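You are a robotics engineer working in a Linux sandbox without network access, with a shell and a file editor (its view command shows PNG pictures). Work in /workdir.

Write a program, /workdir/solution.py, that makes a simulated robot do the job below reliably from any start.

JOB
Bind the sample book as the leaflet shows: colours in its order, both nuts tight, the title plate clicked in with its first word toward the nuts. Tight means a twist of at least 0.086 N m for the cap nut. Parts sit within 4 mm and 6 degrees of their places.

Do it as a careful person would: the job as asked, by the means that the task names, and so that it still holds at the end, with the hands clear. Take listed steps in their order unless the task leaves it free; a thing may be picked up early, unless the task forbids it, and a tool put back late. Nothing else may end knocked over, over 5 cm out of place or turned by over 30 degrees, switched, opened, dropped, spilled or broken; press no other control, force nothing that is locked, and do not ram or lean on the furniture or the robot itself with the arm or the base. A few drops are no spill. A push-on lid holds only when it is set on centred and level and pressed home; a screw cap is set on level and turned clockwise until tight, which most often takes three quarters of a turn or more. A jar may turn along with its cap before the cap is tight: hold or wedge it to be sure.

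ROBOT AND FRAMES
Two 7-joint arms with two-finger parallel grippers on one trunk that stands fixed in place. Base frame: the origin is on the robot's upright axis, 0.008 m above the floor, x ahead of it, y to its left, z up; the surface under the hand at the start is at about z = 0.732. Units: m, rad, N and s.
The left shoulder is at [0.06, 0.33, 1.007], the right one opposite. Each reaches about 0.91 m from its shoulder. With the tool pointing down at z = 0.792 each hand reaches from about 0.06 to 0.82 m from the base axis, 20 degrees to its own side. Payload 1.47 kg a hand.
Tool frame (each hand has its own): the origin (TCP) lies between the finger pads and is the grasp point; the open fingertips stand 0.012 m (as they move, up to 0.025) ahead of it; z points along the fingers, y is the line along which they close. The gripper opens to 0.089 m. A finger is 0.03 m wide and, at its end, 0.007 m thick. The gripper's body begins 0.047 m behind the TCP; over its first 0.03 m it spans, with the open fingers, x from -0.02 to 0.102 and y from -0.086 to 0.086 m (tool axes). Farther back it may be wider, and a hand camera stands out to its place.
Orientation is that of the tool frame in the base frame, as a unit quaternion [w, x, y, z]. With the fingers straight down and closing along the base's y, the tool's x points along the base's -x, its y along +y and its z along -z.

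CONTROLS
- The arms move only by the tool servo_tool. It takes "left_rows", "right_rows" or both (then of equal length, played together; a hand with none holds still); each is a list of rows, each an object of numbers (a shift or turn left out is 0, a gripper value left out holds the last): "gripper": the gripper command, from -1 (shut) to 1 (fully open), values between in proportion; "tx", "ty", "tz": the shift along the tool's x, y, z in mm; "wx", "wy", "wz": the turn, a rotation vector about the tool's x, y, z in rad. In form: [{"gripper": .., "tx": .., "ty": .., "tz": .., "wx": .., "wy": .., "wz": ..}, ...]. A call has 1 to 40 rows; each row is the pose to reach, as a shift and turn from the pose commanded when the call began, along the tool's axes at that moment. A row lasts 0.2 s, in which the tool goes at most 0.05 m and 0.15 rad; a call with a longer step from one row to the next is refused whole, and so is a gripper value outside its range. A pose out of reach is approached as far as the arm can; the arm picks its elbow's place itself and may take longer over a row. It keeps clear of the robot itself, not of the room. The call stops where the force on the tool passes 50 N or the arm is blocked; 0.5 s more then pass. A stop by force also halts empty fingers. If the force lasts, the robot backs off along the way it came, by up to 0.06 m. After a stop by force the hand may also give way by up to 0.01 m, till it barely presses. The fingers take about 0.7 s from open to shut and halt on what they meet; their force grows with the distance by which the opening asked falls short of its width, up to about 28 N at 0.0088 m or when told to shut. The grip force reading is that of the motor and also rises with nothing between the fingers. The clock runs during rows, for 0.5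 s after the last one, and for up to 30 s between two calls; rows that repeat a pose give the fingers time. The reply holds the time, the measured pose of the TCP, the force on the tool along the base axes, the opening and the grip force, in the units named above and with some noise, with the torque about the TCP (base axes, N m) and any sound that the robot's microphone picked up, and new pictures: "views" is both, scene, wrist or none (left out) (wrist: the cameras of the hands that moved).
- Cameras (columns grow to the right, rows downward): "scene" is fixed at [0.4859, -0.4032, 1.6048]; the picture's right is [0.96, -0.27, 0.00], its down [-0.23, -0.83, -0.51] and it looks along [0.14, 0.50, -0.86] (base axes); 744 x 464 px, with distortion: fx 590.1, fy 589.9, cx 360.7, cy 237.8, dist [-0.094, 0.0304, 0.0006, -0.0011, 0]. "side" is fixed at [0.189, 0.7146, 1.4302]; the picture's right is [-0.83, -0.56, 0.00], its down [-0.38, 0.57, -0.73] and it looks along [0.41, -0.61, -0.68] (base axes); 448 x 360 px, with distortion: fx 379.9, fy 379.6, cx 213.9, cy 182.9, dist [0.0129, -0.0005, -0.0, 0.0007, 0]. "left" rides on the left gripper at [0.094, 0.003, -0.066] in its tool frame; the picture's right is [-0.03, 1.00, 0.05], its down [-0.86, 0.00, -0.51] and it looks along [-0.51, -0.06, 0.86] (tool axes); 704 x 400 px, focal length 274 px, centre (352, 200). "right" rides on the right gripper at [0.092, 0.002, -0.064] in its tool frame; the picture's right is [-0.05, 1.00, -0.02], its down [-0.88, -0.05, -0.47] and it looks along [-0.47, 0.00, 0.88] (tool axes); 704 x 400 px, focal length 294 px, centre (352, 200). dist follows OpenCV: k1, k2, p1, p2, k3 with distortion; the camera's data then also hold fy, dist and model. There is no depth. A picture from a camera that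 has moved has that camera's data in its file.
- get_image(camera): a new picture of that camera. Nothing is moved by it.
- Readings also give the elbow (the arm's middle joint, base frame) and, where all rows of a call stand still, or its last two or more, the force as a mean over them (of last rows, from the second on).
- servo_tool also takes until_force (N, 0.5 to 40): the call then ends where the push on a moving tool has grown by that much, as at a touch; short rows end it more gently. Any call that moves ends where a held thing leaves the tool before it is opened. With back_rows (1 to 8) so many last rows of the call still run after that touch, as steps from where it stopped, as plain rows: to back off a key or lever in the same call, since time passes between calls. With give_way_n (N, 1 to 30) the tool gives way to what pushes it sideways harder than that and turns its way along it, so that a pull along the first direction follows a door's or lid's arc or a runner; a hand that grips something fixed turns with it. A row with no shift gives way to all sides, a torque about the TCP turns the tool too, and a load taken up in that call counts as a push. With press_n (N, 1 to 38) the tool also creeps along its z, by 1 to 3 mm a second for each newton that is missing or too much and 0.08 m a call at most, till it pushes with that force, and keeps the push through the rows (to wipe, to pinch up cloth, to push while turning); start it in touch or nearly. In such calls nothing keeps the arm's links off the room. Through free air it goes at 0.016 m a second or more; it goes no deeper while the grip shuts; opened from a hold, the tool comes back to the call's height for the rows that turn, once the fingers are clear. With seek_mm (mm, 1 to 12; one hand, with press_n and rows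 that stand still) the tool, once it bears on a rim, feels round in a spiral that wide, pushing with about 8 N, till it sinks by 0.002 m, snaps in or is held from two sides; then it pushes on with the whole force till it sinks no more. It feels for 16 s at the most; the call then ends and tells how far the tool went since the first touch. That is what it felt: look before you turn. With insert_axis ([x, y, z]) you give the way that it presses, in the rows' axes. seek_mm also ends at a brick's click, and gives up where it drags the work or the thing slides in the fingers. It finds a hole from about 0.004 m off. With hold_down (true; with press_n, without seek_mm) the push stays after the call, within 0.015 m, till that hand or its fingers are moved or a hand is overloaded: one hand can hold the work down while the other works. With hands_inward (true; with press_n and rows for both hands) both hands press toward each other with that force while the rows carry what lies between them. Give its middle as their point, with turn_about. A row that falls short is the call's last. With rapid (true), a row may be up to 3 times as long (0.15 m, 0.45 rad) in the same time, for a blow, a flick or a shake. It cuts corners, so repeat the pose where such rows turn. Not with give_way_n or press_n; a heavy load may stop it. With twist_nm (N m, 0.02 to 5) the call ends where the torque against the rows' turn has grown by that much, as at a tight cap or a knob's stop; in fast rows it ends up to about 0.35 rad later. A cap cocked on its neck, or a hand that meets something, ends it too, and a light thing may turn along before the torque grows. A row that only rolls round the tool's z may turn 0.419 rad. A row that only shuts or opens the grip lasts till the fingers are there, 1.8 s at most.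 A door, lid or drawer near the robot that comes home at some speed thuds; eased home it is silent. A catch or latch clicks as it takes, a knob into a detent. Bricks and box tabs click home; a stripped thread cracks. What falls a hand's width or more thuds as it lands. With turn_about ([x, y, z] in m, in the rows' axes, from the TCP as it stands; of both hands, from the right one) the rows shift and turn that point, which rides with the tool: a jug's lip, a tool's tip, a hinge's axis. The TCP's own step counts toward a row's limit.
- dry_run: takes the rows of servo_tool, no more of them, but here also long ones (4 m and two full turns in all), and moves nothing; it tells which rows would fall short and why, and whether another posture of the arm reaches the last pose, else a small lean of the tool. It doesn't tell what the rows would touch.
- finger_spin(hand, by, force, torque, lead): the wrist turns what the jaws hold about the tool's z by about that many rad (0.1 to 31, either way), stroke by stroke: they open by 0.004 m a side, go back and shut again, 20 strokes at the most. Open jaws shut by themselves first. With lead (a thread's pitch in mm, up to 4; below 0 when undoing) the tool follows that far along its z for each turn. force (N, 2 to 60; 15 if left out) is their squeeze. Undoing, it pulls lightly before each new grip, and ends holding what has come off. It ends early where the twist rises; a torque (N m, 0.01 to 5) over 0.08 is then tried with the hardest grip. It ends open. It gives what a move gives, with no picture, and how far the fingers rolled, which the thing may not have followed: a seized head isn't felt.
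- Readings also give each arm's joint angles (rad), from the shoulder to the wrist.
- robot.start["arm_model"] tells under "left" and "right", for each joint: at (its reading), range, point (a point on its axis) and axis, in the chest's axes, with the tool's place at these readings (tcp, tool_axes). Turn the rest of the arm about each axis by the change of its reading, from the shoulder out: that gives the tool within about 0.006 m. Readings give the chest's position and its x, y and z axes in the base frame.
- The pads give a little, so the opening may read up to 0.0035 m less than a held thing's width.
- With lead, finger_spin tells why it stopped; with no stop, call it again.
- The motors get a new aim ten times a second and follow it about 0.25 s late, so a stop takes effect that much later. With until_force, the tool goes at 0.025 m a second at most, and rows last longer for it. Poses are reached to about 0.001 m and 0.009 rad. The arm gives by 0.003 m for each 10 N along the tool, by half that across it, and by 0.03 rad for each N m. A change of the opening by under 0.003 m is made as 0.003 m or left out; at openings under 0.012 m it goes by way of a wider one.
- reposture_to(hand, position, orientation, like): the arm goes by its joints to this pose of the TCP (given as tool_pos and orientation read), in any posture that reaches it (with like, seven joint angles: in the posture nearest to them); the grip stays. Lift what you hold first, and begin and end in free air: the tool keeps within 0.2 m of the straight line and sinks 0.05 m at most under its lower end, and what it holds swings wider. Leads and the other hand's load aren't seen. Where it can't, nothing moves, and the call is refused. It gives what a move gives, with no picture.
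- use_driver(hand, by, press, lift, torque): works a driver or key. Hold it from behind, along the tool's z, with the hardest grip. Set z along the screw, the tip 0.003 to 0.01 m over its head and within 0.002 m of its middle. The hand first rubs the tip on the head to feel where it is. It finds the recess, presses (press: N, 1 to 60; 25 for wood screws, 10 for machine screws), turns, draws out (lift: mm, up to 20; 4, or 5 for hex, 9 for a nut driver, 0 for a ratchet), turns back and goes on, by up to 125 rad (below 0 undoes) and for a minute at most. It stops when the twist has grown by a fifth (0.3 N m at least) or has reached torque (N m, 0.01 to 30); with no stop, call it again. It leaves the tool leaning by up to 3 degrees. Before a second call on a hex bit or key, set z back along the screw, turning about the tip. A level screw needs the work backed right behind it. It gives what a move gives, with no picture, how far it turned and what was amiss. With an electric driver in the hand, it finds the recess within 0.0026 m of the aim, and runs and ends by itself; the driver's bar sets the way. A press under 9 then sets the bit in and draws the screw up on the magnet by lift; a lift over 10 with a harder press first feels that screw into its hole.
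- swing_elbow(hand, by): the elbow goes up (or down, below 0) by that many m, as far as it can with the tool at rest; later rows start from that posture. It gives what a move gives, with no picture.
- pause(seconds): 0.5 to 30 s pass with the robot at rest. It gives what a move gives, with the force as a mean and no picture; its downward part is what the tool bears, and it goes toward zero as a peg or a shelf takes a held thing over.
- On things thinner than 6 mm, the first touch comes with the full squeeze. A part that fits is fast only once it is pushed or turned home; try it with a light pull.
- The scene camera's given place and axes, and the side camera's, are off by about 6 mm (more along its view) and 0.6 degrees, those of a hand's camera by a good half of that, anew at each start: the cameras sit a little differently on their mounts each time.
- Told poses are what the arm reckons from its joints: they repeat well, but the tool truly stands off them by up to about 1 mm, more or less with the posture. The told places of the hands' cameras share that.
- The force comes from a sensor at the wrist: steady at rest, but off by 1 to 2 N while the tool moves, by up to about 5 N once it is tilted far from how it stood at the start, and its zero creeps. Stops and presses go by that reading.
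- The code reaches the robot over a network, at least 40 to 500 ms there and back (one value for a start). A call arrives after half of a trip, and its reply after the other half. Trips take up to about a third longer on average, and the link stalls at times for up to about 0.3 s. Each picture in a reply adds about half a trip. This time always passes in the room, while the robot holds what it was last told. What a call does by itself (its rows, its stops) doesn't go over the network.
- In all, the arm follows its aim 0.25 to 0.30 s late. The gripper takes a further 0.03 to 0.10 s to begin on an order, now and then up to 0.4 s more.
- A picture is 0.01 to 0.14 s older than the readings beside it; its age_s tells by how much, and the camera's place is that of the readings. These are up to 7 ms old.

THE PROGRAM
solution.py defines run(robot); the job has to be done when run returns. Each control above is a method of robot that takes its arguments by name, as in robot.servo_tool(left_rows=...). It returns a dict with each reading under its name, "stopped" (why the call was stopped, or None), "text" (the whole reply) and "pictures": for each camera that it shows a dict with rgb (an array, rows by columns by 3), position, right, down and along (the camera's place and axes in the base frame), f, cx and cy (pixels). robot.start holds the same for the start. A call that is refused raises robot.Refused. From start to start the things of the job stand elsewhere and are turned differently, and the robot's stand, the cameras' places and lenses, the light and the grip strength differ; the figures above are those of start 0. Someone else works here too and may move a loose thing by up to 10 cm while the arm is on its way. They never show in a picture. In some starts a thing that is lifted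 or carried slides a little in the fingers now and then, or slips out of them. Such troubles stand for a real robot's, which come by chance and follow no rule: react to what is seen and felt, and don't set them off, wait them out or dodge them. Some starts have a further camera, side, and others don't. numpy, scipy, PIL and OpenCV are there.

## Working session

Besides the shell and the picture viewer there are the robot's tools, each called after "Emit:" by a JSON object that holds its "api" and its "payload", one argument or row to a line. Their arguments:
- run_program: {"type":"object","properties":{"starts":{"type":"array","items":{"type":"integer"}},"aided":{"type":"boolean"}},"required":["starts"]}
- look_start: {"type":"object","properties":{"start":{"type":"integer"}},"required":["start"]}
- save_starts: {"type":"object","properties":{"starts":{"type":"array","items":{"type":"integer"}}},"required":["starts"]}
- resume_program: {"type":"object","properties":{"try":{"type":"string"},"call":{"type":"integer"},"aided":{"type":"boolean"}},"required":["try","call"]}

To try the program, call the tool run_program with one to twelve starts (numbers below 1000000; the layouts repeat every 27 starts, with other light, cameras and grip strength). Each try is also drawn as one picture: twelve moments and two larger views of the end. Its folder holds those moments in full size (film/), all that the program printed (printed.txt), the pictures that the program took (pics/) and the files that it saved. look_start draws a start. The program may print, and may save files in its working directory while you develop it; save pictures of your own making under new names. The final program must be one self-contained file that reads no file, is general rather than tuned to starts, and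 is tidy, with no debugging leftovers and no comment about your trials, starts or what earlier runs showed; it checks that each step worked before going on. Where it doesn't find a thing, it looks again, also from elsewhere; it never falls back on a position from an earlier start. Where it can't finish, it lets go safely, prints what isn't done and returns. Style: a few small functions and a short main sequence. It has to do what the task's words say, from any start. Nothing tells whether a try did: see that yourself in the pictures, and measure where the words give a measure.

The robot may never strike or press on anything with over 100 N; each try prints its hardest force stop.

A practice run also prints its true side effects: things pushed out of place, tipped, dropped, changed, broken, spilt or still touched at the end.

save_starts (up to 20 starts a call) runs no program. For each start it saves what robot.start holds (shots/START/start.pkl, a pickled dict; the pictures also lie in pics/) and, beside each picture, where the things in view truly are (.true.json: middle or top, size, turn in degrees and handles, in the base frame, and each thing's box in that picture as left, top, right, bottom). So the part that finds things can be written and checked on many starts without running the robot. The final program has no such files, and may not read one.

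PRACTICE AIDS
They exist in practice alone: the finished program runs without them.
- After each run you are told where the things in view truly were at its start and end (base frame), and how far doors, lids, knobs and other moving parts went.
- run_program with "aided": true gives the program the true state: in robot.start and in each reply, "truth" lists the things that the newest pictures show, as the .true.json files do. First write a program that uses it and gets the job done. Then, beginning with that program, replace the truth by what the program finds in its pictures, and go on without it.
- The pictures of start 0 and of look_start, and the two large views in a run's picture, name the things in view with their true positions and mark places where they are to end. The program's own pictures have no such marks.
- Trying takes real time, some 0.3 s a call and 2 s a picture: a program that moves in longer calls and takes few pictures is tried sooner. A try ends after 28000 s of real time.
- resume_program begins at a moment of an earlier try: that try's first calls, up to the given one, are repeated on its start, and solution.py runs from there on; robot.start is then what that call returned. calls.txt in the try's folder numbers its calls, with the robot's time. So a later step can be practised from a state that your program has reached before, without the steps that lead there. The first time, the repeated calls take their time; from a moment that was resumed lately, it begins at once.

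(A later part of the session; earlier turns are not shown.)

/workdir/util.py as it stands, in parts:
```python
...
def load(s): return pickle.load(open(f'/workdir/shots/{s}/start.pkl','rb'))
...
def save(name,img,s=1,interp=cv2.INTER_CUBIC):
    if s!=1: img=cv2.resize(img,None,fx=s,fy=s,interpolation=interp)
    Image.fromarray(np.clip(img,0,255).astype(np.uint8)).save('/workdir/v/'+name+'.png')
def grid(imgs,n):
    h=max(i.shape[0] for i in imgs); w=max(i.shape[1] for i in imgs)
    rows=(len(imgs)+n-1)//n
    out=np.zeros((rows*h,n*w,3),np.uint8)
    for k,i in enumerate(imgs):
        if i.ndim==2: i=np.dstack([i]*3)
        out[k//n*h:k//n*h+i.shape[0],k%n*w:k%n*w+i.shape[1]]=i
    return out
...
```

```bash
cd /workdir; cat > vis.py <<'E'
import cv2
import numpy as np
from scipy.spatial.transform import Rotation

MM = 0.001


def frame(x=0.0, y=0.0, z=0.0, yaw=0.0, pitch=0.0, roll=0.0):
    pose = np.eye(4)
    pose[:3, :3] = Rotation.from_euler("ZYX", [yaw, pitch, roll]).as_matrix()
    pose[:3, 3] = x, y, z
    return pose


def coordinates(pose):
    return np.r_[pose[:3, 3], Rotation.from_matrix(pose[:3, :3]).as_euler("ZYX")]


def apply(pose, points):
    return np.asarray(points) @ pose[:3, :3].T + pose[:3, 3]


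inverse = np.linalg.inv


class View:
    def __init__(self, picture, correction=np.eye(4)):
        told = frame(*picture["position"])
        told[:3, :3] = Rotation.from_matrix(np.c_[picture["right"], picture["down"], picture["along"]]).as_matrix()
        self.pose = told @ correction
        self.focal, self.middle = picture["f"], np.array([picture["cx"], picture["cy"]]) - 0.5
        self.rgb = np.asarray(picture["rgb"], np.float32) / 255
        self.lab = cv2.cvtColor(cv2.GaussianBlur(self.rgb, (0, 0), 0.6), cv2.COLOR_RGB2Lab)

    def pixels(self, points, nudge=np.eye(4)):
        local = apply(inverse(self.pose @ nudge), points)
        return self.focal * local[..., :2] / np.maximum(local[..., 2:], 1e-3) + self.middle


def sample(image, pixels):
    return cv2.remap(image, np.float32(pixels), None, cv2.INTER_LINEAR, borderMode=cv2.BORDER_REPLICATE)


def patch(pose, xs, ys):
    x, y = np.meshgrid(xs, ys)
    return apply(pose, np.dstack([x, y, 0 * x]) * MM)


def line(a, b):
    a, b = np.array(a, float), np.array(b, float)
    n = int(np.clip(np.linalg.norm(b - a) / 1.5, 4, 24))
    return np.c_[np.linspace(a, b, n + 2)[1:-1], np.tile((b - a) / np.linalg.norm(b - a), (n, 1))]


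def arc(x, y, z, radius, facing=0.0, span=2 * np.pi):
    n = int(span * (3 + radius / 3))
    angle = facing + span * ((np.arange(n) + 0.5) / n - 0.5)
    c, s = np.cos(angle), np.sin(angle)
    return np.c_[x + radius * c, y + radius * s, z + 0 * c, -s, c, 0 * c]


def slab(eye, x0, x1, half, z0, z1):
    sides = [((x0, -half), (x0, half), eye[0] < x0), ((x1, -half), (x1, half), eye[0] > x1),
             ((x0, -half), (x1, -half), eye[1] < -half), ((x0, half), (x1, half), eye[1] > half)]
    return np.vstack([line((*a, z), (*b, z)) for a, b, faces_eye in sides for z in {z1, z0 if faces_eye else z1}])


def rod(eye, y, radius, z0, z1):
    away = np.hypot(eye[0], eye[1] - y)
    toward = np.arctan2(eye[1] - y, eye[0])
    graze = np.arccos(min(radius / away, 1))
    flanks = [(radius * np.cos(a), y + radius * np.sin(a)) for a in (toward - graze, toward + graze)]
    return np.vstack([line((*p, z0), (*p, z1)) for p in flanks]), toward, graze


def edge_offsets(view, pixels, along, blur):
    """For points on a model's edges: how far off the picture's edge lies, and how sure that is."""
    normal = along[:, ::-1] * [1, -1]
    steps = np.arange(-3 * blur, 3 * blur + 0.1, 0.25 * blur)
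    spots = pixels[:, None] + steps[:, None] * normal[:, None]
    rise = sum(sample(view.lab, spots + (k * along + 0.5 * normal)[:, None])
               - sample(view.lab, spots + (k * along - 0.5 * normal)[:, None]) for k in (-1, 0, 1)) / 3
    strength = np.linalg.norm(rise, axis=2)
    return normal, steps, strength


def match(view, pixels, along, reach):
    normal = along[:, ::-1] * [1, -1]
    steps = np.arange(-2.5 * reach - 1, 2.5 * reach + 1.1, 0.5)
    spots = pixels[:, None] + steps[:, None] * normal[:, None]
    rise = sum(sample(view.lab, spots + (k * along + 0.75 * normal)[:, None])
               - sample(view.lab, spots + (k * along - 0.75 * normal)[:, None]) for k in (-1, 0, 1)) / 4.5
    strength = np.linalg.norm(rise, axis=2)
    before, here, after = strength[:, :-2], strength[:, 1:-1], strength[:, 2:]
    peak = (here > before) & (here >= after)
    offset = steps[1:-1] + 0.25 * (after - before) / np.maximum(2 * here - before - after, 1e-6) * peak
    sure = peak * here ** 2 / (here ** 2 + 2.0 ** 2) * np.exp(-0.5 * (offset / reach) ** 2)
    best = np.arange(len(pixels)), (sure * here).argmax(1)
    inside = (np.abs(pixels - view.middle) < view.middle - 2).all(1)
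    return normal, offset[best], sure[best] * inside
E
cat > dims.py <<'E'
# offline: fit part dimensions from many calibrated views
from vis import *
import util, pickle
from util import save, grid
c0=np.load('c0.npy'); CL=frame(*c0[:3]); CL[:3,:3]=Rotation.from_rotvec(c0[3:6]).as_matrix()
def gfit(views,model,pose,d,sd,sp=(3e-3,3e-3,1e-3,0.05,0,0),sc=[0]*6,show=None,reaches=(4,3,2,1.5,1,1,0.8,0.8,0.8)):
    S=np.r_[sp,sc,sd]; x=np.zeros(len(S)); d=np.array(d,float)
    def pts(v,x,eye,n=None):
        P=pose@frame(*x[:6]); E=model(eye,d+x[12:]); return v.pixels(apply(P,E[:,:3]*MM),frame(*x[6:12])),v.pixels(apply(P,(E[:,:3]+0.1*E[:,3:])*MM),frame(*x[6:12]))
    for r in reaches:
        A=[];B=[];W=[]
        for v in views:
            eye=apply(inverse(pose),v.pose[:3,3])/MM; p,q=pts(v,x*S,eye); a=q-p; a/=np.linalg.norm(a,axis=1,keepdims=True)
            n,o,w=match(v,p,a,r)
            J=np.stack([((pts(v,(x+1e-4*e)*S,eye)[0]-p)*n).sum(1)/1e-4 for e in np.eye(len(S))],1)
            A.append(J);B.append(o);W.append(w)
        A=np.vstack(A);B=np.concatenate(B);w=np.concatenate(W)
        x+=np.linalg.solve(A.T@(A*w[:,None])/r**2+np.eye(len(S)),A.T@(B*w)/r**2-x)
    X=x*S; print('pose',np.round(coordinates(pose@frame(*X[:6])),4),'cam',np.round(X[6:12]*1000,2),'dims',np.round(d+X[12:],2),'q',np.round([w.mean() for w in W],2))
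    if show is not None:
        for v in views:
            p,_=pts(v,X,apply(inverse(pose),v.pose[:3,3])/MM); show.append(draw(v,p))
    return pose@frame(*X[:6]),frame(*X[6:12])
def draw(v,p,size=390,w=None):
    ok=(np.abs(p-v.middle)<v.middle+20).all(1)
    if not ok.any(): return np.zeros((size,size,3),np.uint8)
    lo=p[ok].min(0)-8; hi=p[ok].max(0)+8; s=size/(hi-lo).max(); lo=(lo+hi)/2-size/s/2
    im=cv2.warpAffine((v.rgb*255).astype(np.uint8),np.array([[s,0,-lo[0]*s],[0,s,-lo[1]*s]]),(size,size),flags=cv2.INTER_CUBIC)
    for k,u in enumerate(p):
        if ok[k]: cv2.circle(im,tuple(np.round((u-lo)*s).astype(int).tolist()),1,(0,255,255) if w is None or w[k]>0.4 else (255,0,255),-1)
    return im
if __name__=='__main__':
    A=[View(l[2],CL) for l in pickle.load(open('runs/006_start0/log.pkl','rb'))]
    L3=pickle.load(open('runs/003_start0/log.pkl','rb')); B=[View(o['pictures'][c],CL if c=='left' else np.eye(4)) for t,c,o in L3]
    show=[]
    holes=lambda y,z,r:np.vstack([arc(0,y,z,r),arc(0,-y,z,r)])
    leaf=lambda e,d:np.vstack([slab(e,d[0],d[1],d[2],-d[3],0),slab(e,d[4],d[5],d[6],0,d[7]),holes(d[8],0,d[9])])
    gfit([A[k] for k in (0,1,2,3,4,7,10,11)]+[B[8],B[9]],leaf,frame(0.5766,0.22655,0.7499,np.radians(90.5)),[-10.4,114.4,26,2,14.5,113,25,2.7,17.25,2.75],[1]*10,show=show)
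    front=lambda e,d:np.vstack([slab(e,d[0],d[1],d[2],-d[3],0),slab(e,d[4],d[5],d[6],d[7],d[7]),slab(e,d[10],d[11],d[12],d[7],d[7]),holes(d[8],0,d[9])])
    gfit([A[k] for k in (12,13,14)]+[B[10],B[11]],front,frame(0.7238,0.3825,0.7512,np.radians(99)),[-10.4,116,27,3,33,99.5,15.3,2,17.25,2.75,36,96,12],[1]*13,show=show)
    def back(e,d):
        o=[slab(e,d[0],d[1],d[2],0,d[3])]
        for y in (-d[4],d[4]):
            l,t,g=rod(e,y,d[5],4,d[6]); o+=[l,arc(0,y,d[7],d[8],t+np.pi,2.5),arc(0,y,d[3],d[5],t,2.5)]
        return np.vstack(o)
    P,_=gfit([A[k] for k in (0,1,3,4,5,7,8,9)]+[B[5],B[6]],back,frame(0.6877,0.0887,0.732,np.radians(173)),[-10.4,116,27,3,17.25,2.3,50.4,52,1.2],[1]*9,show=show,sp=(3e-3,3e-3,0,0.05,0,0))
    save('a',grid(show,5))
E
python3 dims.py
```

```text
pose [0.5765 0.2263 0.7509 1.5797 0.     0.    ] cam [0. 0. 0. 0. 0. 0.] dims [-10.59 114.97  25.     0.14  14.63 114.37  24.94   0.56  17.11   2.52] q [0.86 0.75 0.79 0.83 0.62 0.77 0.7  0.82 0.91 0.81]
pose [0.7236 0.3817 0.7516 1.7267 0.     0.    ] cam [0. 0. 0. 0. 0. 0.] dims [-10.31 115.69  26.64   3.58  32.99  99.37  14.96   2.01  17.27   2.66
  36.03  96.3   11.89] q [0.92 0.83 0.88 0.83 0.83]
pose [0.6878 0.0892 0.732  3.022  0.     0.    ] cam [0. 0. 0. 0. 0. 0.] dims [-10.27 115.85  26.52   3.25  17.26   2.17  50.4   51.41   1.68] q [0.75 0.77 0.81 0.84 0.86 0.81 0.8  0.82 0.86 0.77]
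```

View /workdir/v/a.png

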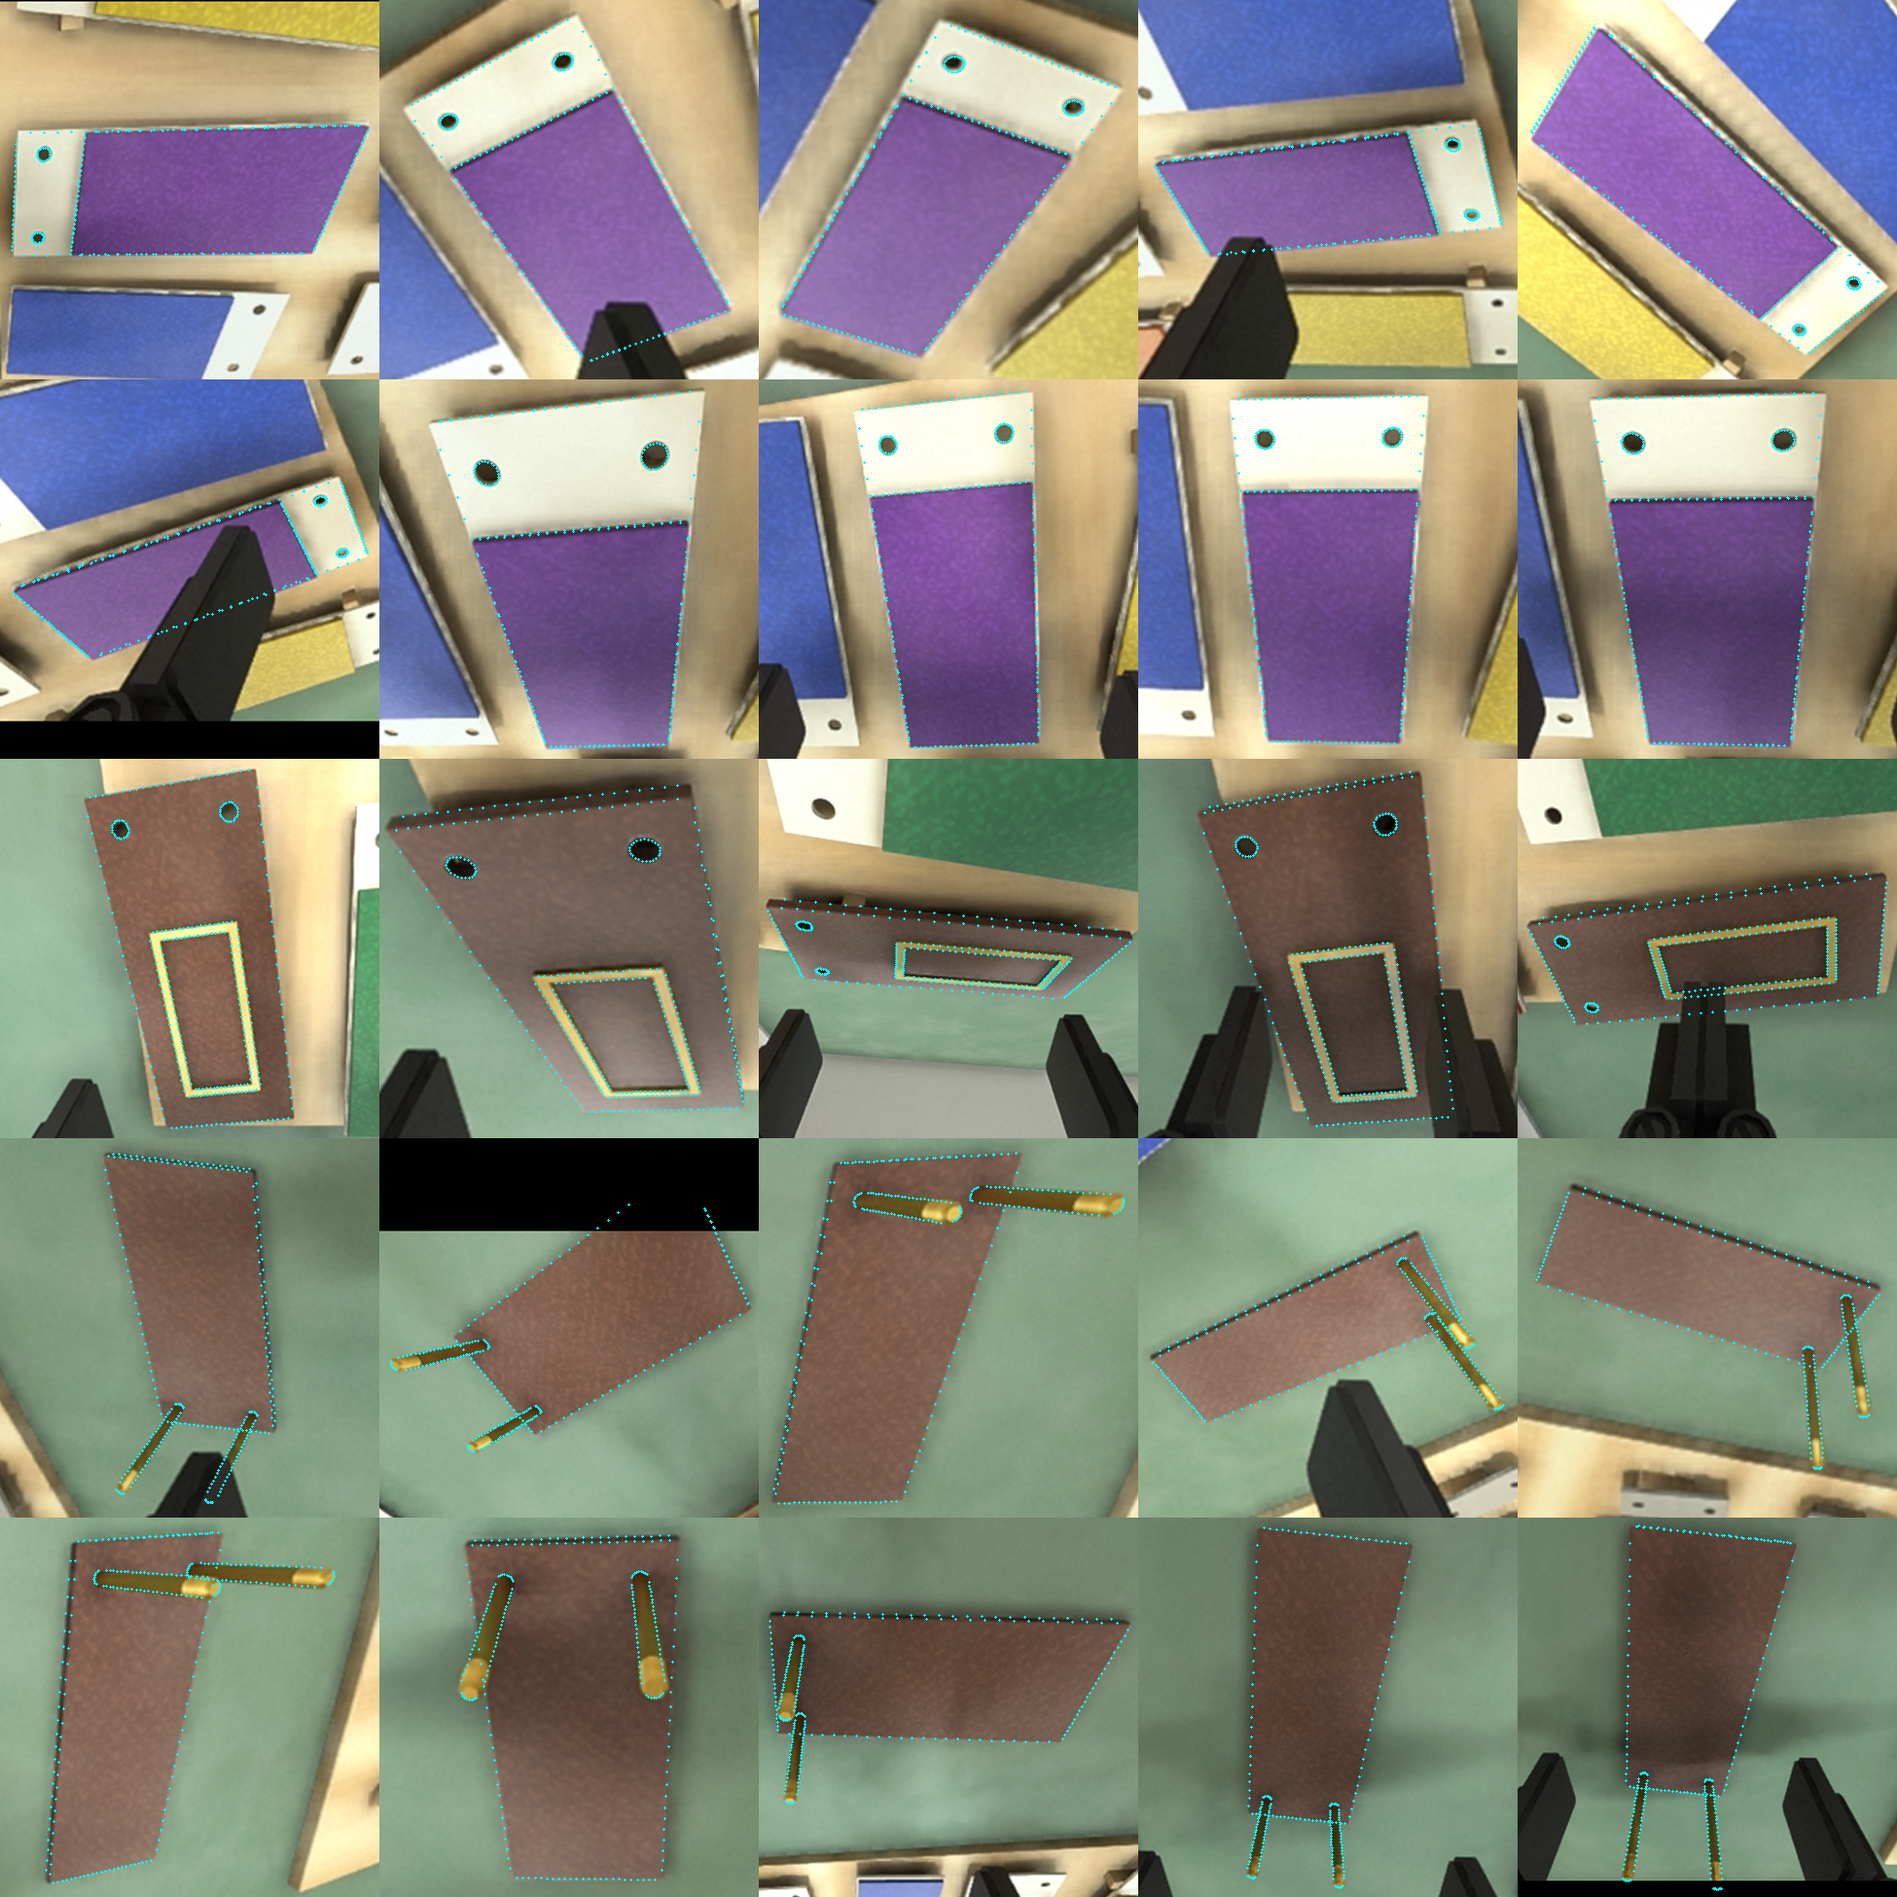

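```bash
cd /workdir && ls && cat util.py && cat dev0.py && cat vis.py && cat dims.py
```

```text
ba.py
c0.npy
dev0.py
dims.py
pics
reach.py
runs
shots
solution.py
start0
util.py
v
vis.py
import pickle, json, numpy as np, cv2
from PIL import Image
def load(s): return pickle.load(open(f'/workdir/shots/{s}/start.pkl','rb'))
def truth(s):
    out={}
    for c in ['scene','left','right','side']:
        try: t=json.load(open(f'/workdir/shots/{s}/pics/000_{c}.true.json'))
        except FileNotFoundError: continue
        for th in t['things']:
            out[(th['name'],tuple(th.get('centre',th.get('top'))))]=th
    return list(out.values())
def save(name,img,s=1,interp=cv2.INTER_CUBIC):
    if s!=1: img=cv2.resize(img,None,fx=s,fy=s,interpolation=interp)
    Image.fromarray(np.clip(img,0,255).astype(np.uint8)).save('/workdir/v/'+name+'.png')
def grid(imgs,n):
    h=max(i.shape[0] for i in imgs); w=max(i.shape[1] for i in imgs)
    rows=(len(imgs)+n-1)//n
    out=np.zeros((rows*h,n*w,3),np.uint8)
    for k,i in enumerate(imgs):
        if i.ndim==2: i=np.dstack([i]*3)
        out[k//n*h:k//n*h+i.shape[0],k%n*w:k%n*w+i.shape[1]]=i
    return out
from scipy.spatial.transform import Rotation as Rot
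def camR(p):
    R=np.array([p['right'],p['down'],p['along']]).T; u,_,v=np.linalg.svd(R); return u@v
def proj(p,P,c=np.zeros(8)):
    R=camR(p); q=(P-p['position']-R@c[:3])@(R@Rot.from_rotvec(c[3:6]).as_matrix())
    uv=q[...,:2]/q[...,2:]
    if len(c)>6: uv=uv*(1+c[6]+c[7]*(uv**2).sum(-1,keepdims=True))
    return uv*p['f']+[p['cx']-0.5,p['cy']-0.5]
def rect(p,centre,yaw,L,W,res,c=np.zeros(8)):
    a=np.arange(-L/2,L/2+1e-9,res); b=np.arange(W/2,-W/2-1e-9,-res); A,B=np.meshgrid(a,b)
    P=np.stack([centre[0]+A*np.cos(yaw)-B*np.sin(yaw),centre[1]+A*np.sin(yaw)+B*np.cos(yaw),np.full_like(A,centre[2])],-1)
    uv=proj(p,P,c).astype('f')
    return cv2.remap(p['rgb'],uv[...,0],uv[...,1],cv2.INTER_CUBIC),P
def quatR(q): return Rot.from_quat([q[1],q[2],q[3],q[0]]).as_matrix()
def plane(p,o,ex,ey,xr,yr,res,c,tick=5,gain=1):
    a=np.arange(xr[0],xr[1],res); b=np.arange(yr[1],yr[0],-res); A,B=np.meshgrid(a,b)
    P=np.array(o)+(A[...,None]*np.array(ex)+B[...,None]*np.array(ey))/1000
    uv=proj(p,P,c).astype('f'); im=cv2.remap(np.clip(p['rgb']*float(gain),0,255).astype(np.uint8),uv[...,0],uv[...,1],cv2.INTER_CUBIC)
    for x in range(int(np.ceil(xr[0]/tick))*tick,int(xr[1]),tick):
        for y in range(int(np.ceil(yr[0]/tick))*tick,int(yr[1]),tick):
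            cv2.circle(im,(round((x-xr[0])/res),round((yr[1]-y)/res)),1,(0,255,255),-1)
        if x%(2*tick)==0: cv2.putText(im,str(x),(round((x-xr[0])/res)-8,12),0,0.45,(255,0,255),1)
    for y in range(int(np.ceil(yr[0]/tick))*tick,int(yr[1]),tick):
        if y%(2*tick)==0: cv2.putText(im,str(y),(0,round((yr[1]-y)/res)+4),0,0.45,(255,0,255),1)
    return im
def ax(deg): y=np.radians(deg); return np.array([np.cos(y),np.sin(y),0]),np.array([-np.sin(y),np.cos(y),0])
import numpy as np, pickle, time
from scipy.spatial.transform import Rotation as Rot
LOG=[]
def quatR(q): return Rot.from_quat([q[1],q[2],q[3],q[0]]).as_matrix()
def down(yaw,pitch=0.0,roll=0.0):
    return Rot.from_euler('z',yaw).as_matrix()@np.diag([-1.,1,-1])@Rot.from_euler('XY',[roll,-pitch]).as_matrix()
class Bot:
    def __init__(s,r): s.r=r; s.last=r.start; s.cmd={h:s.pose(h) for h in ('left','right')}
    def pose(s,h): return np.array(s.last[h+'_tool_pos']),quatR(s.last[h+'_orientation'])
    def rep(s,h,t=''):
        p,R=s.cmd[h]
        print(t,h,np.round(p,4),np.round((s.pose(h)[0]-p)*1000,1),np.round(1000*Rot.from_matrix(R.T@s.pose(h)[1]).as_rotvec()),(s.last['stopped'] or '')[:18],s.last['time_s'],s.last[h+'_force'],s.last[h+'_width'],s.last[h+'_finger_force'],s.last[h+'_joint angles'])
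    def move(s,h,p,R,grip=None,hold=2,step=0.045,tol=0.02,**kw):
        p0,R0=s.pose(h); d=R0.T@(np.array(p)-p0); w=Rot.from_matrix(R0.T@R).as_rotvec()
        n=min(40-hold,int(max(np.linalg.norm(d)/step,np.linalg.norm(w)/0.14))+1)
        rows=[dict(zip(['tx','ty','tz','wx','wy','wz'],map(float,np.r_[d*1000,w]*min(1,(i+1)/n)))) for i in range(n+hold)]
        if grip is not None: rows[0]['gripper']=grip
        s.last=s.r.servo_tool(**{h+'_rows':rows},**kw)
        s.cmd[h]=(np.array(p),R); s.rep(h)
        if 'until_force' not in kw and (s.last['stopped'] or np.linalg.norm(s.pose(h)[0]-p)>tol): raise RuntimeError(s.last['text'])
    def repost(s,h,p,R,like):
        q=Rot.from_matrix(R).as_quat()
        s.last=s.r.reposture_to(hand=h,position=list(map(float,p)),orientation=[float(q[3]),*map(float,q[:3])],like=like); s.cmd[h]=(np.array(p),R); s.rep(h,'repost'); print(s.last[h+'_elbow'])
    def grip(s,h,g,n=3):
        s.last=s.r.servo_tool(**{h+'_rows':[dict(gripper=float(g))]*n}); s.rep(h,'  grip')
    def pause(s,h,t=0.5): s.last=s.r.pause(seconds=t); s.rep(h,'  pause')
    def pic(s,c,tag=''):
        o=s.r.get_image(camera=c)['pictures'][c]; LOG.append((tag,c,o,{k:v for k,v in s.last.items() if k!='pictures'})); return o
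def run(robot):
    try: main(Bot(robot))
    finally: pickle.dump(LOG,open('log.pkl','wb'))
import cv2
import numpy as np
from scipy.spatial.transform import Rotation

MM = 0.001


def frame(x=0.0, y=0.0, z=0.0, yaw=0.0, pitch=0.0, roll=0.0):
    pose = np.eye(4)
    pose[:3, :3] = Rotation.from_euler("ZYX", [yaw, pitch, roll]).as_matrix()
    pose[:3, 3] = x, y, z
    return pose


def coordinates(pose):
    return np.r_[pose[:3, 3], Rotation.from_matrix(pose[:3, :3]).as_euler("ZYX")]


def apply(pose, points):
    return np.asarray(points) @ pose[:3, :3].T + pose[:3, 3]


inverse = np.linalg.inv


class View:
    def __init__(self, picture, correction=np.eye(4)):
        told = frame(*picture["position"])
        told[:3, :3] = Rotation.from_matrix(np.c_[picture["right"], picture["down"], picture["along"]]).as_matrix()
        self.pose = told @ correction
        self.focal, self.middle = picture["f"], np.array([picture["cx"], picture["cy"]]) - 0.5
        self.rgb = np.asarray(picture["rgb"], np.float32) / 255
        self.lab = cv2.cvtColor(cv2.GaussianBlur(self.rgb, (0, 0), 0.6), cv2.COLOR_RGB2Lab)

    def pixels(self, points, nudge=np.eye(4)):
        local = apply(inverse(self.pose @ nudge), points)
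        return self.focal * local[..., :2] / np.maximum(local[..., 2:], 1e-3) + self.middle


def sample(image, pixels):
    return cv2.remap(image, np.float32(pixels), None, cv2.INTER_LINEAR, borderMode=cv2.BORDER_REPLICATE)


def patch(pose, xs, ys):
    x, y = np.meshgrid(xs, ys)
    return apply(pose, np.dstack([x, y, 0 * x]) * MM)


def line(a, b):
    a, b = np.array(a, float), np.array(b, float)
    n = int(np.clip(np.linalg.norm(b - a) / 1.5, 4, 24))
    return np.c_[np.linspace(a, b, n + 2)[1:-1], np.tile((b - a) / np.linalg.norm(b - a), (n, 1))]


def arc(x, y, z, radius, facing=0.0, span=2 * np.pi):
    n = int(span * (3 + radius / 3))
    angle = facing + span * ((np.arange(n) + 0.5) / n - 0.5)
    c, s = np.cos(angle), np.sin(angle)
    return np.c_[x + radius * c, y + radius * s, z + 0 * c, -s, c, 0 * c]


def slab(eye, x0, x1, half, z0, z1):
    sides = [((x0, -half), (x0, half), eye[0] < x0), ((x1, -half), (x1, half), eye[0] > x1),
             ((x0, -half), (x1, -half), eye[1] < -half), ((x0, half), (x1, half), eye[1] > half)]
    return np.vstack([line((*a, z), (*b, z)) for a, b, faces_eye in sides for z in {z1, z0 if faces_eye else z1}])


def rod(eye, y, radius, z0, z1):
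    away = np.hypot(eye[0], eye[1] - y)
    toward = np.arctan2(eye[1] - y, eye[0])
    graze = np.arccos(min(radius / away, 1))
    flanks = [(radius * np.cos(a), y + radius * np.sin(a)) for a in (toward - graze, toward + graze)]
    return np.vstack([line((*p, z0), (*p, z1)) for p in flanks]), toward, graze


def edge_offsets(view, pixels, along, blur):
    """For points on a model's edges: how far off the picture's edge lies, and how sure that is."""
    normal = along[:, ::-1] * [1, -1]
    steps = np.arange(-3 * blur, 3 * blur + 0.1, 0.25 * blur)
    spots = pixels[:, None] + steps[:, None] * normal[:, None]
    rise = sum(sample(view.lab, spots + (k * along + 0.5 * normal)[:, None])
               - sample(view.lab, spots + (k * along - 0.5 * normal)[:, None]) for k in (-1, 0, 1)) / 3
    strength = np.linalg.norm(rise, axis=2)
    return normal, steps, strength


def match(view, pixels, along, reach):
    normal = along[:, ::-1] * [1, -1]
    steps = np.arange(-2.5 * reach - 1, 2.5 * reach + 1.1, 0.5)
    spots = pixels[:, None] + steps[:, None] * normal[:, None]
    rise = sum(sample(view.lab, spots + (k * along + 0.75 * normal)[:, None])
               - sample(view.lab, spots + (k * along - 0.75 * normal)[:, None]) for k in (-1, 0, 1)) / 4.5
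    strength = np.linalg.norm(rise, axis=2)
    before, here, after = strength[:, :-2], strength[:, 1:-1], strength[:, 2:]
    peak = (here > before) & (here >= after)
    offset = steps[1:-1] + 0.25 * (after - before) / np.maximum(2 * here - before - after, 1e-6) * peak
    sure = peak * here ** 2 / (here ** 2 + 2.0 ** 2) * np.exp(-0.5 * (offset / reach) ** 2)
    best = np.arange(len(pixels)), (sure * here).argmax(1)
    inside = (np.abs(pixels - view.middle) < view.middle - 2).all(1)
    return normal, offset[best], sure[best] * inside
# offline: fit part dimensions from many calibrated views
from vis import *
import util, pickle
from util import save, grid
c0=np.load('c0.npy'); CL=frame(*c0[:3]); CL[:3,:3]=Rotation.from_rotvec(c0[3:6]).as_matrix()
def gfit(views,model,pose,d,sd,sp=(3e-3,3e-3,1e-3,0.05,0,0),sc=[0]*6,show=None,reaches=(4,3,2,1.5,1,1,0.8,0.8,0.8)):
    S=np.r_[sp,sc,sd]; x=np.zeros(len(S)); d=np.array(d,float)
    def pts(v,x,eye,n=None):
        P=pose@frame(*x[:6]); E=model(eye,d+x[12:]); return v.pixels(apply(P,E[:,:3]*MM),frame(*x[6:12])),v.pixels(apply(P,(E[:,:3]+0.1*E[:,3:])*MM),frame(*x[6:12]))
    for r in reaches:
        A=[];B=[];W=[]
        for v in views:
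            eye=apply(inverse(pose),v.pose[:3,3])/MM; p,q=pts(v,x*S,eye); a=q-p; a/=np.linalg.norm(a,axis=1,keepdims=True)
            n,o,w=match(v,p,a,r)
            J=np.stack([((pts(v,(x+1e-4*e)*S,eye)[0]-p)*n).sum(1)/1e-4 for e in np.eye(len(S))],1)
            A.append(J);B.append(o);W.append(w)
        A=np.vstack(A);B=np.concatenate(B);w=np.concatenate(W)
        x+=np.linalg.solve(A.T@(A*w[:,None])/r**2+np.eye(len(S)),A.T@(B*w)/r**2-x)
    X=x*S; print('pose',np.round(coordinates(pose@frame(*X[:6])),4),'cam',np.round(X[6:12]*1000,2),'dims',np.round(d+X[12:],2),'q',np.round([w.mean() for w in W],2))
    if show is not None:
        for v in views:
            p,_=pts(v,X,apply(inverse(pose),v.pose[:3,3])/MM); show.append(draw(v,p))
    return pose@frame(*X[:6]),frame(*X[6:12])
def draw(v,p,size=390,w=None):
    ok=(np.abs(p-v.middle)<v.middle+20).all(1)
    if not ok.any(): return np.zeros((size,size,3),np.uint8)
    lo=p[ok].min(0)-8; hi=p[ok].max(0)+8; s=size/(hi-lo).max(); lo=(lo+hi)/2-size/s/2
    im=cv2.warpAffine((v.rgb*255).astype(np.uint8),np.array([[s,0,-lo[0]*s],[0,s,-lo[1]*s]]),(size,size),flags=cv2.INTER_CUBIC)
    for k,u in enumerate(p):
        if ok[k]: cv2.circle(im,tuple(np.round((u-lo)*s).astype(int).tolist()),1,(0,255,255) if w is None or w[k]>0.4 else (255,0,255),-1)
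    return im
if __name__=='__main__':
    A=[View(l[2],CL) for l in pickle.load(open('runs/006_start0/log.pkl','rb'))]
    L3=pickle.load(open('runs/003_start0/log.pkl','rb')); B=[View(o['pictures'][c],CL if c=='left' else np.eye(4)) for t,c,o in L3]
    show=[]
    holes=lambda y,z,r:np.vstack([arc(0,y,z,r),arc(0,-y,z,r)])
    leaf=lambda e,d:np.vstack([slab(e,d[0],d[1],d[2],-d[3],0),slab(e,d[4],d[5],d[6],0,d[7]),holes(d[8],0,d[9])])
    gfit([A[k] for k in (0,1,2,3,4,7,10,11)]+[B[8],B[9]],leaf,frame(0.5766,0.22655,0.7499,np.radians(90.5)),[-10.4,114.4,26,2,14.5,113,25,2.7,17.25,2.75],[1]*10,show=show)
    front=lambda e,d:np.vstack([slab(e,d[0],d[1],d[2],-d[3],0),slab(e,d[4],d[5],d[6],d[7],d[7]),slab(e,d[10],d[11],d[12],d[7],d[7]),holes(d[8],0,d[9])])
    gfit([A[k] for k in (12,13,14)]+[B[10],B[11]],front,frame(0.7238,0.3825,0.7512,np.radians(99)),[-10.4,116,27,3,33,99.5,15.3,2,17.25,2.75,36,96,12],[1]*13,show=show)
    def back(e,d):
        o=[slab(e,d[0],d[1],d[2],0,d[3])]
        for y in (-d[4],d[4]):
            l,t,g=rod(e,y,d[5],4,d[6]); o+=[l,arc(0,y,d[7],d[8],t+np.pi,2.5),arc(0,y,d[3],d[5],t,2.5)]
        return np.vstack(o)
    P,_=gfit([A[k] for k in (0,1,3,4,5,7,8,9)]+[B[5],B[6]],back,frame(0.6877,0.0887,0.732,np.radians(173)),[-10.4,116,27,3,17.25,2.3,50.4,52,1.2],[1]*9,show=show,sp=(3e-3,3e-3,0,0.05,0,0))
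    save('a',grid(show,5))
```

View /workdir/start0/pics/000_scene.png

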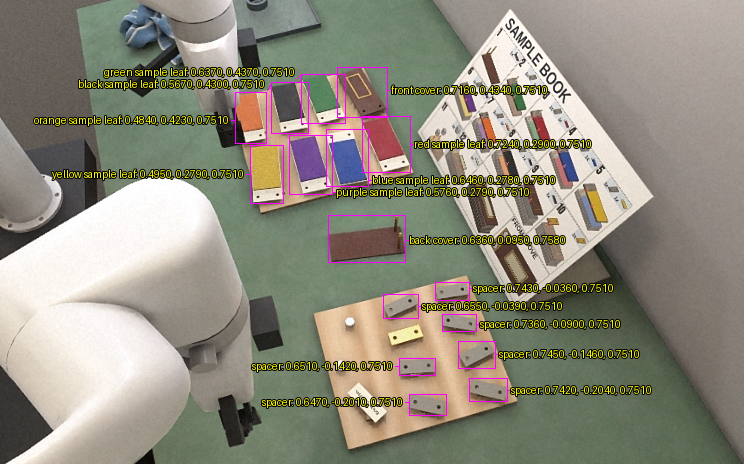

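```bash
cd /workdir && python -c "
from util import *
L=pickle.load(open('runs/007_start11/log.pkl','rb'))
save('a',grid([L[k][2]['rgb'] for k in (0,1,2,4,8,10,12,14)],2))
"; cat solution.py | tail -40; cat reach.py | head -50
```

```text
        q=Rot.from_matrix(R).as_quat()
        s.last=s.r.reposture_to(hand=h,position=list(map(float,p)),orientation=[float(q[3]),*map(float,q[:3])],like=like); s.cmd[h]=(np.array(p),R); s.rep(h,'repost'); print(s.last[h+'_elbow'])
    def grip(s,h,g,n=3):
        s.last=s.r.servo_tool(**{h+'_rows':[dict(gripper=float(g))]*n}); s.rep(h,'  grip')
    def pause(s,h,t=0.5): s.last=s.r.pause(seconds=t); s.rep(h,'  pause')
    def pic(s,c,tag=''):
        o=s.r.get_image(camera=c)['pictures'][c]; LOG.append((tag,c,o,{k:v for k,v in s.last.items() if k!='pictures'})); return o
def run(robot):
    try: main(Bot(robot))
    finally: pickle.dump(LOG,open('log.pkl','wb'))
def tip(w): return np.sqrt(0.055**2-(w/2-0.009)**2)-0.030
def G(w): return w/0.0888*2-1
def main(b):
    T=b.r.start['truth']; H=np.pi/2
    back=[t for t in T if t['name']=='back cover'][0]; z=back['foot_top_z'][0]; c=np.array(back['centre'][:2])
    b.repost('right',[0.52,-0.25,1.0],down(-H),[0.2,0,0,2.0,0,1.2,-1.5])
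    b.repost('left',[0.66,0.08,1.06],down(0.0,0.75),[0.5,0.3,-0.2,1.8,0,0.5,-2.6]); b.grip('left',-0.9); b.pic('left','leaflet')
    b.repost('left',[0.62,0.35,0.96],down(H),[0.2,0,0,2.0,0,1.2,-1.5]); b.pause('left'); b.pic('left','survey')
    for y in (0.17,0.0): b.move('left',[0.62,y,0.96],down(H)); b.pic('left','survey')
    for yaw,h in ((H,0.09),(0.4,0.16),(2.9,0.10),(4.6,0.12)):
        R=down(yaw); p=np.r_[c,z+h]+R[:,0]*((h+0.066)*0.45-0.094)
        b.move('left',p,R,hold=3,tol=0.1); b.pic('left','back')
    b.move('left',[0.55,0.33,0.92],down(3.0))
    # drag
    lv=[t for t in T if 'leaf' in t['name'] or 'front' in t['name']]; sh=np.array([0.06,0.33]); lv.sort(key=lambda t:np.linalg.norm(t['centre'][:2]-sh))
    def drag(h,t,yaw,d,w):
        p=np.array(t['centre']); R=down(yaw)
        b.move(h,p+[0,0,0.06],R,grip=G(w),hold=3); b.pic(h,'near')
        b.move(h,p+[0,0,tip(w)+0.006],R)
        b.move(h,p+[0,0,tip(w)-0.02],R,step=0.002,until_force=3)
        v=R.T@np.r_[d,0]*1000; n=15
        rows=[{}]*6+[dict(tx=v[0]*(i+1)/n,ty=v[1]*(i+1)/n) for i in range(n)]
        b.last=b.r.servo_tool(**{h+'_rows':rows},press_n=20); b.rep(h,'drag'); print(b.last['text'].split('chest axes')[1][60:],b.last[h+'_wrist_torque'])
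        b.move(h,b.pose(h)[0]+[0,0,0.06],R,hold=3); b.pic(h,'near')
    t=lv[2]; drag('left',t,np.radians(t['yaw'])%np.pi,[-0.08,0],0.064)
    b.move('left',[0.5,0.35,0.92],down(H))
    for y in (-0.18,0.0): b.move('right',[0.62,y,0.95],down(-H),grip=-0.9); b.pic('right','survey')
    sp=[t for t in T if t['name']=='spacer']; m=np.mean([t['centre'] for t in sp],0); sp.sort(key=lambda t:np.linalg.norm(t['centre']-m+[0.05,0,0]))
    for dy in (0.02,-0.08): b.move('right',m+[-0.13,dy,0.08],down(-H),hold=3); b.pic('right','small')
    t=sp[0]; drag('right',t,np.radians(t['yaw'])%np.pi-np.pi,[-0.05,-0.02],0.064)
from util import *
from scipy.spatial.transform import Rotation as Rot
def need(p,z,sh):
    # least shoulder-wrist distance for TCP p and tool axis z
    c=p-z*0.247-sh; a=c@z; r=np.linalg.norm(c-a*z)
    return np.hypot(a,r-0.076)
for s in range(27):
    for t in truth(s):
        if t['name']=='back cover': continue
        sp=t['name']=='spacer'
        sh=np.array([0.06,-0.33 if sp else 0.33,1.007]); c=np.array(t['centre'])
        d=np.linalg.norm((c-sh)[:2])
        if d<0.712: continue
        y=np.radians(t['yaw']+(90 if sp else 0)); u=np.array([np.cos(y),np.sin(y),0]); v=np.array([-u[1],u[0],0]); rad=(c-sh)*[1,1,0]/d
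        if u@rad<0:u=-u
        if v@rad<0:v=-v
        best=None
        for roll in range(0,40):
            for pitch in range(0,41,5):
                z=np.cos(np.radians(pitch))*(np.array([0,0,-1])*np.cos(np.radians(roll))+v*np.sin(np.radians(roll)))+u*np.sin(np.radians(pitch))
                if need(c-u*(0 if sp else 0.03)-z*0.015,z,sh)<0.638: best=(roll,pitch);break
            if best:break
        if not sp or best[1]>10 or best[0]: print(s,t['name'][:6],c[:2],round(d,3),'phi',round(np.degrees(np.arcsin(u@rad))),best)
```

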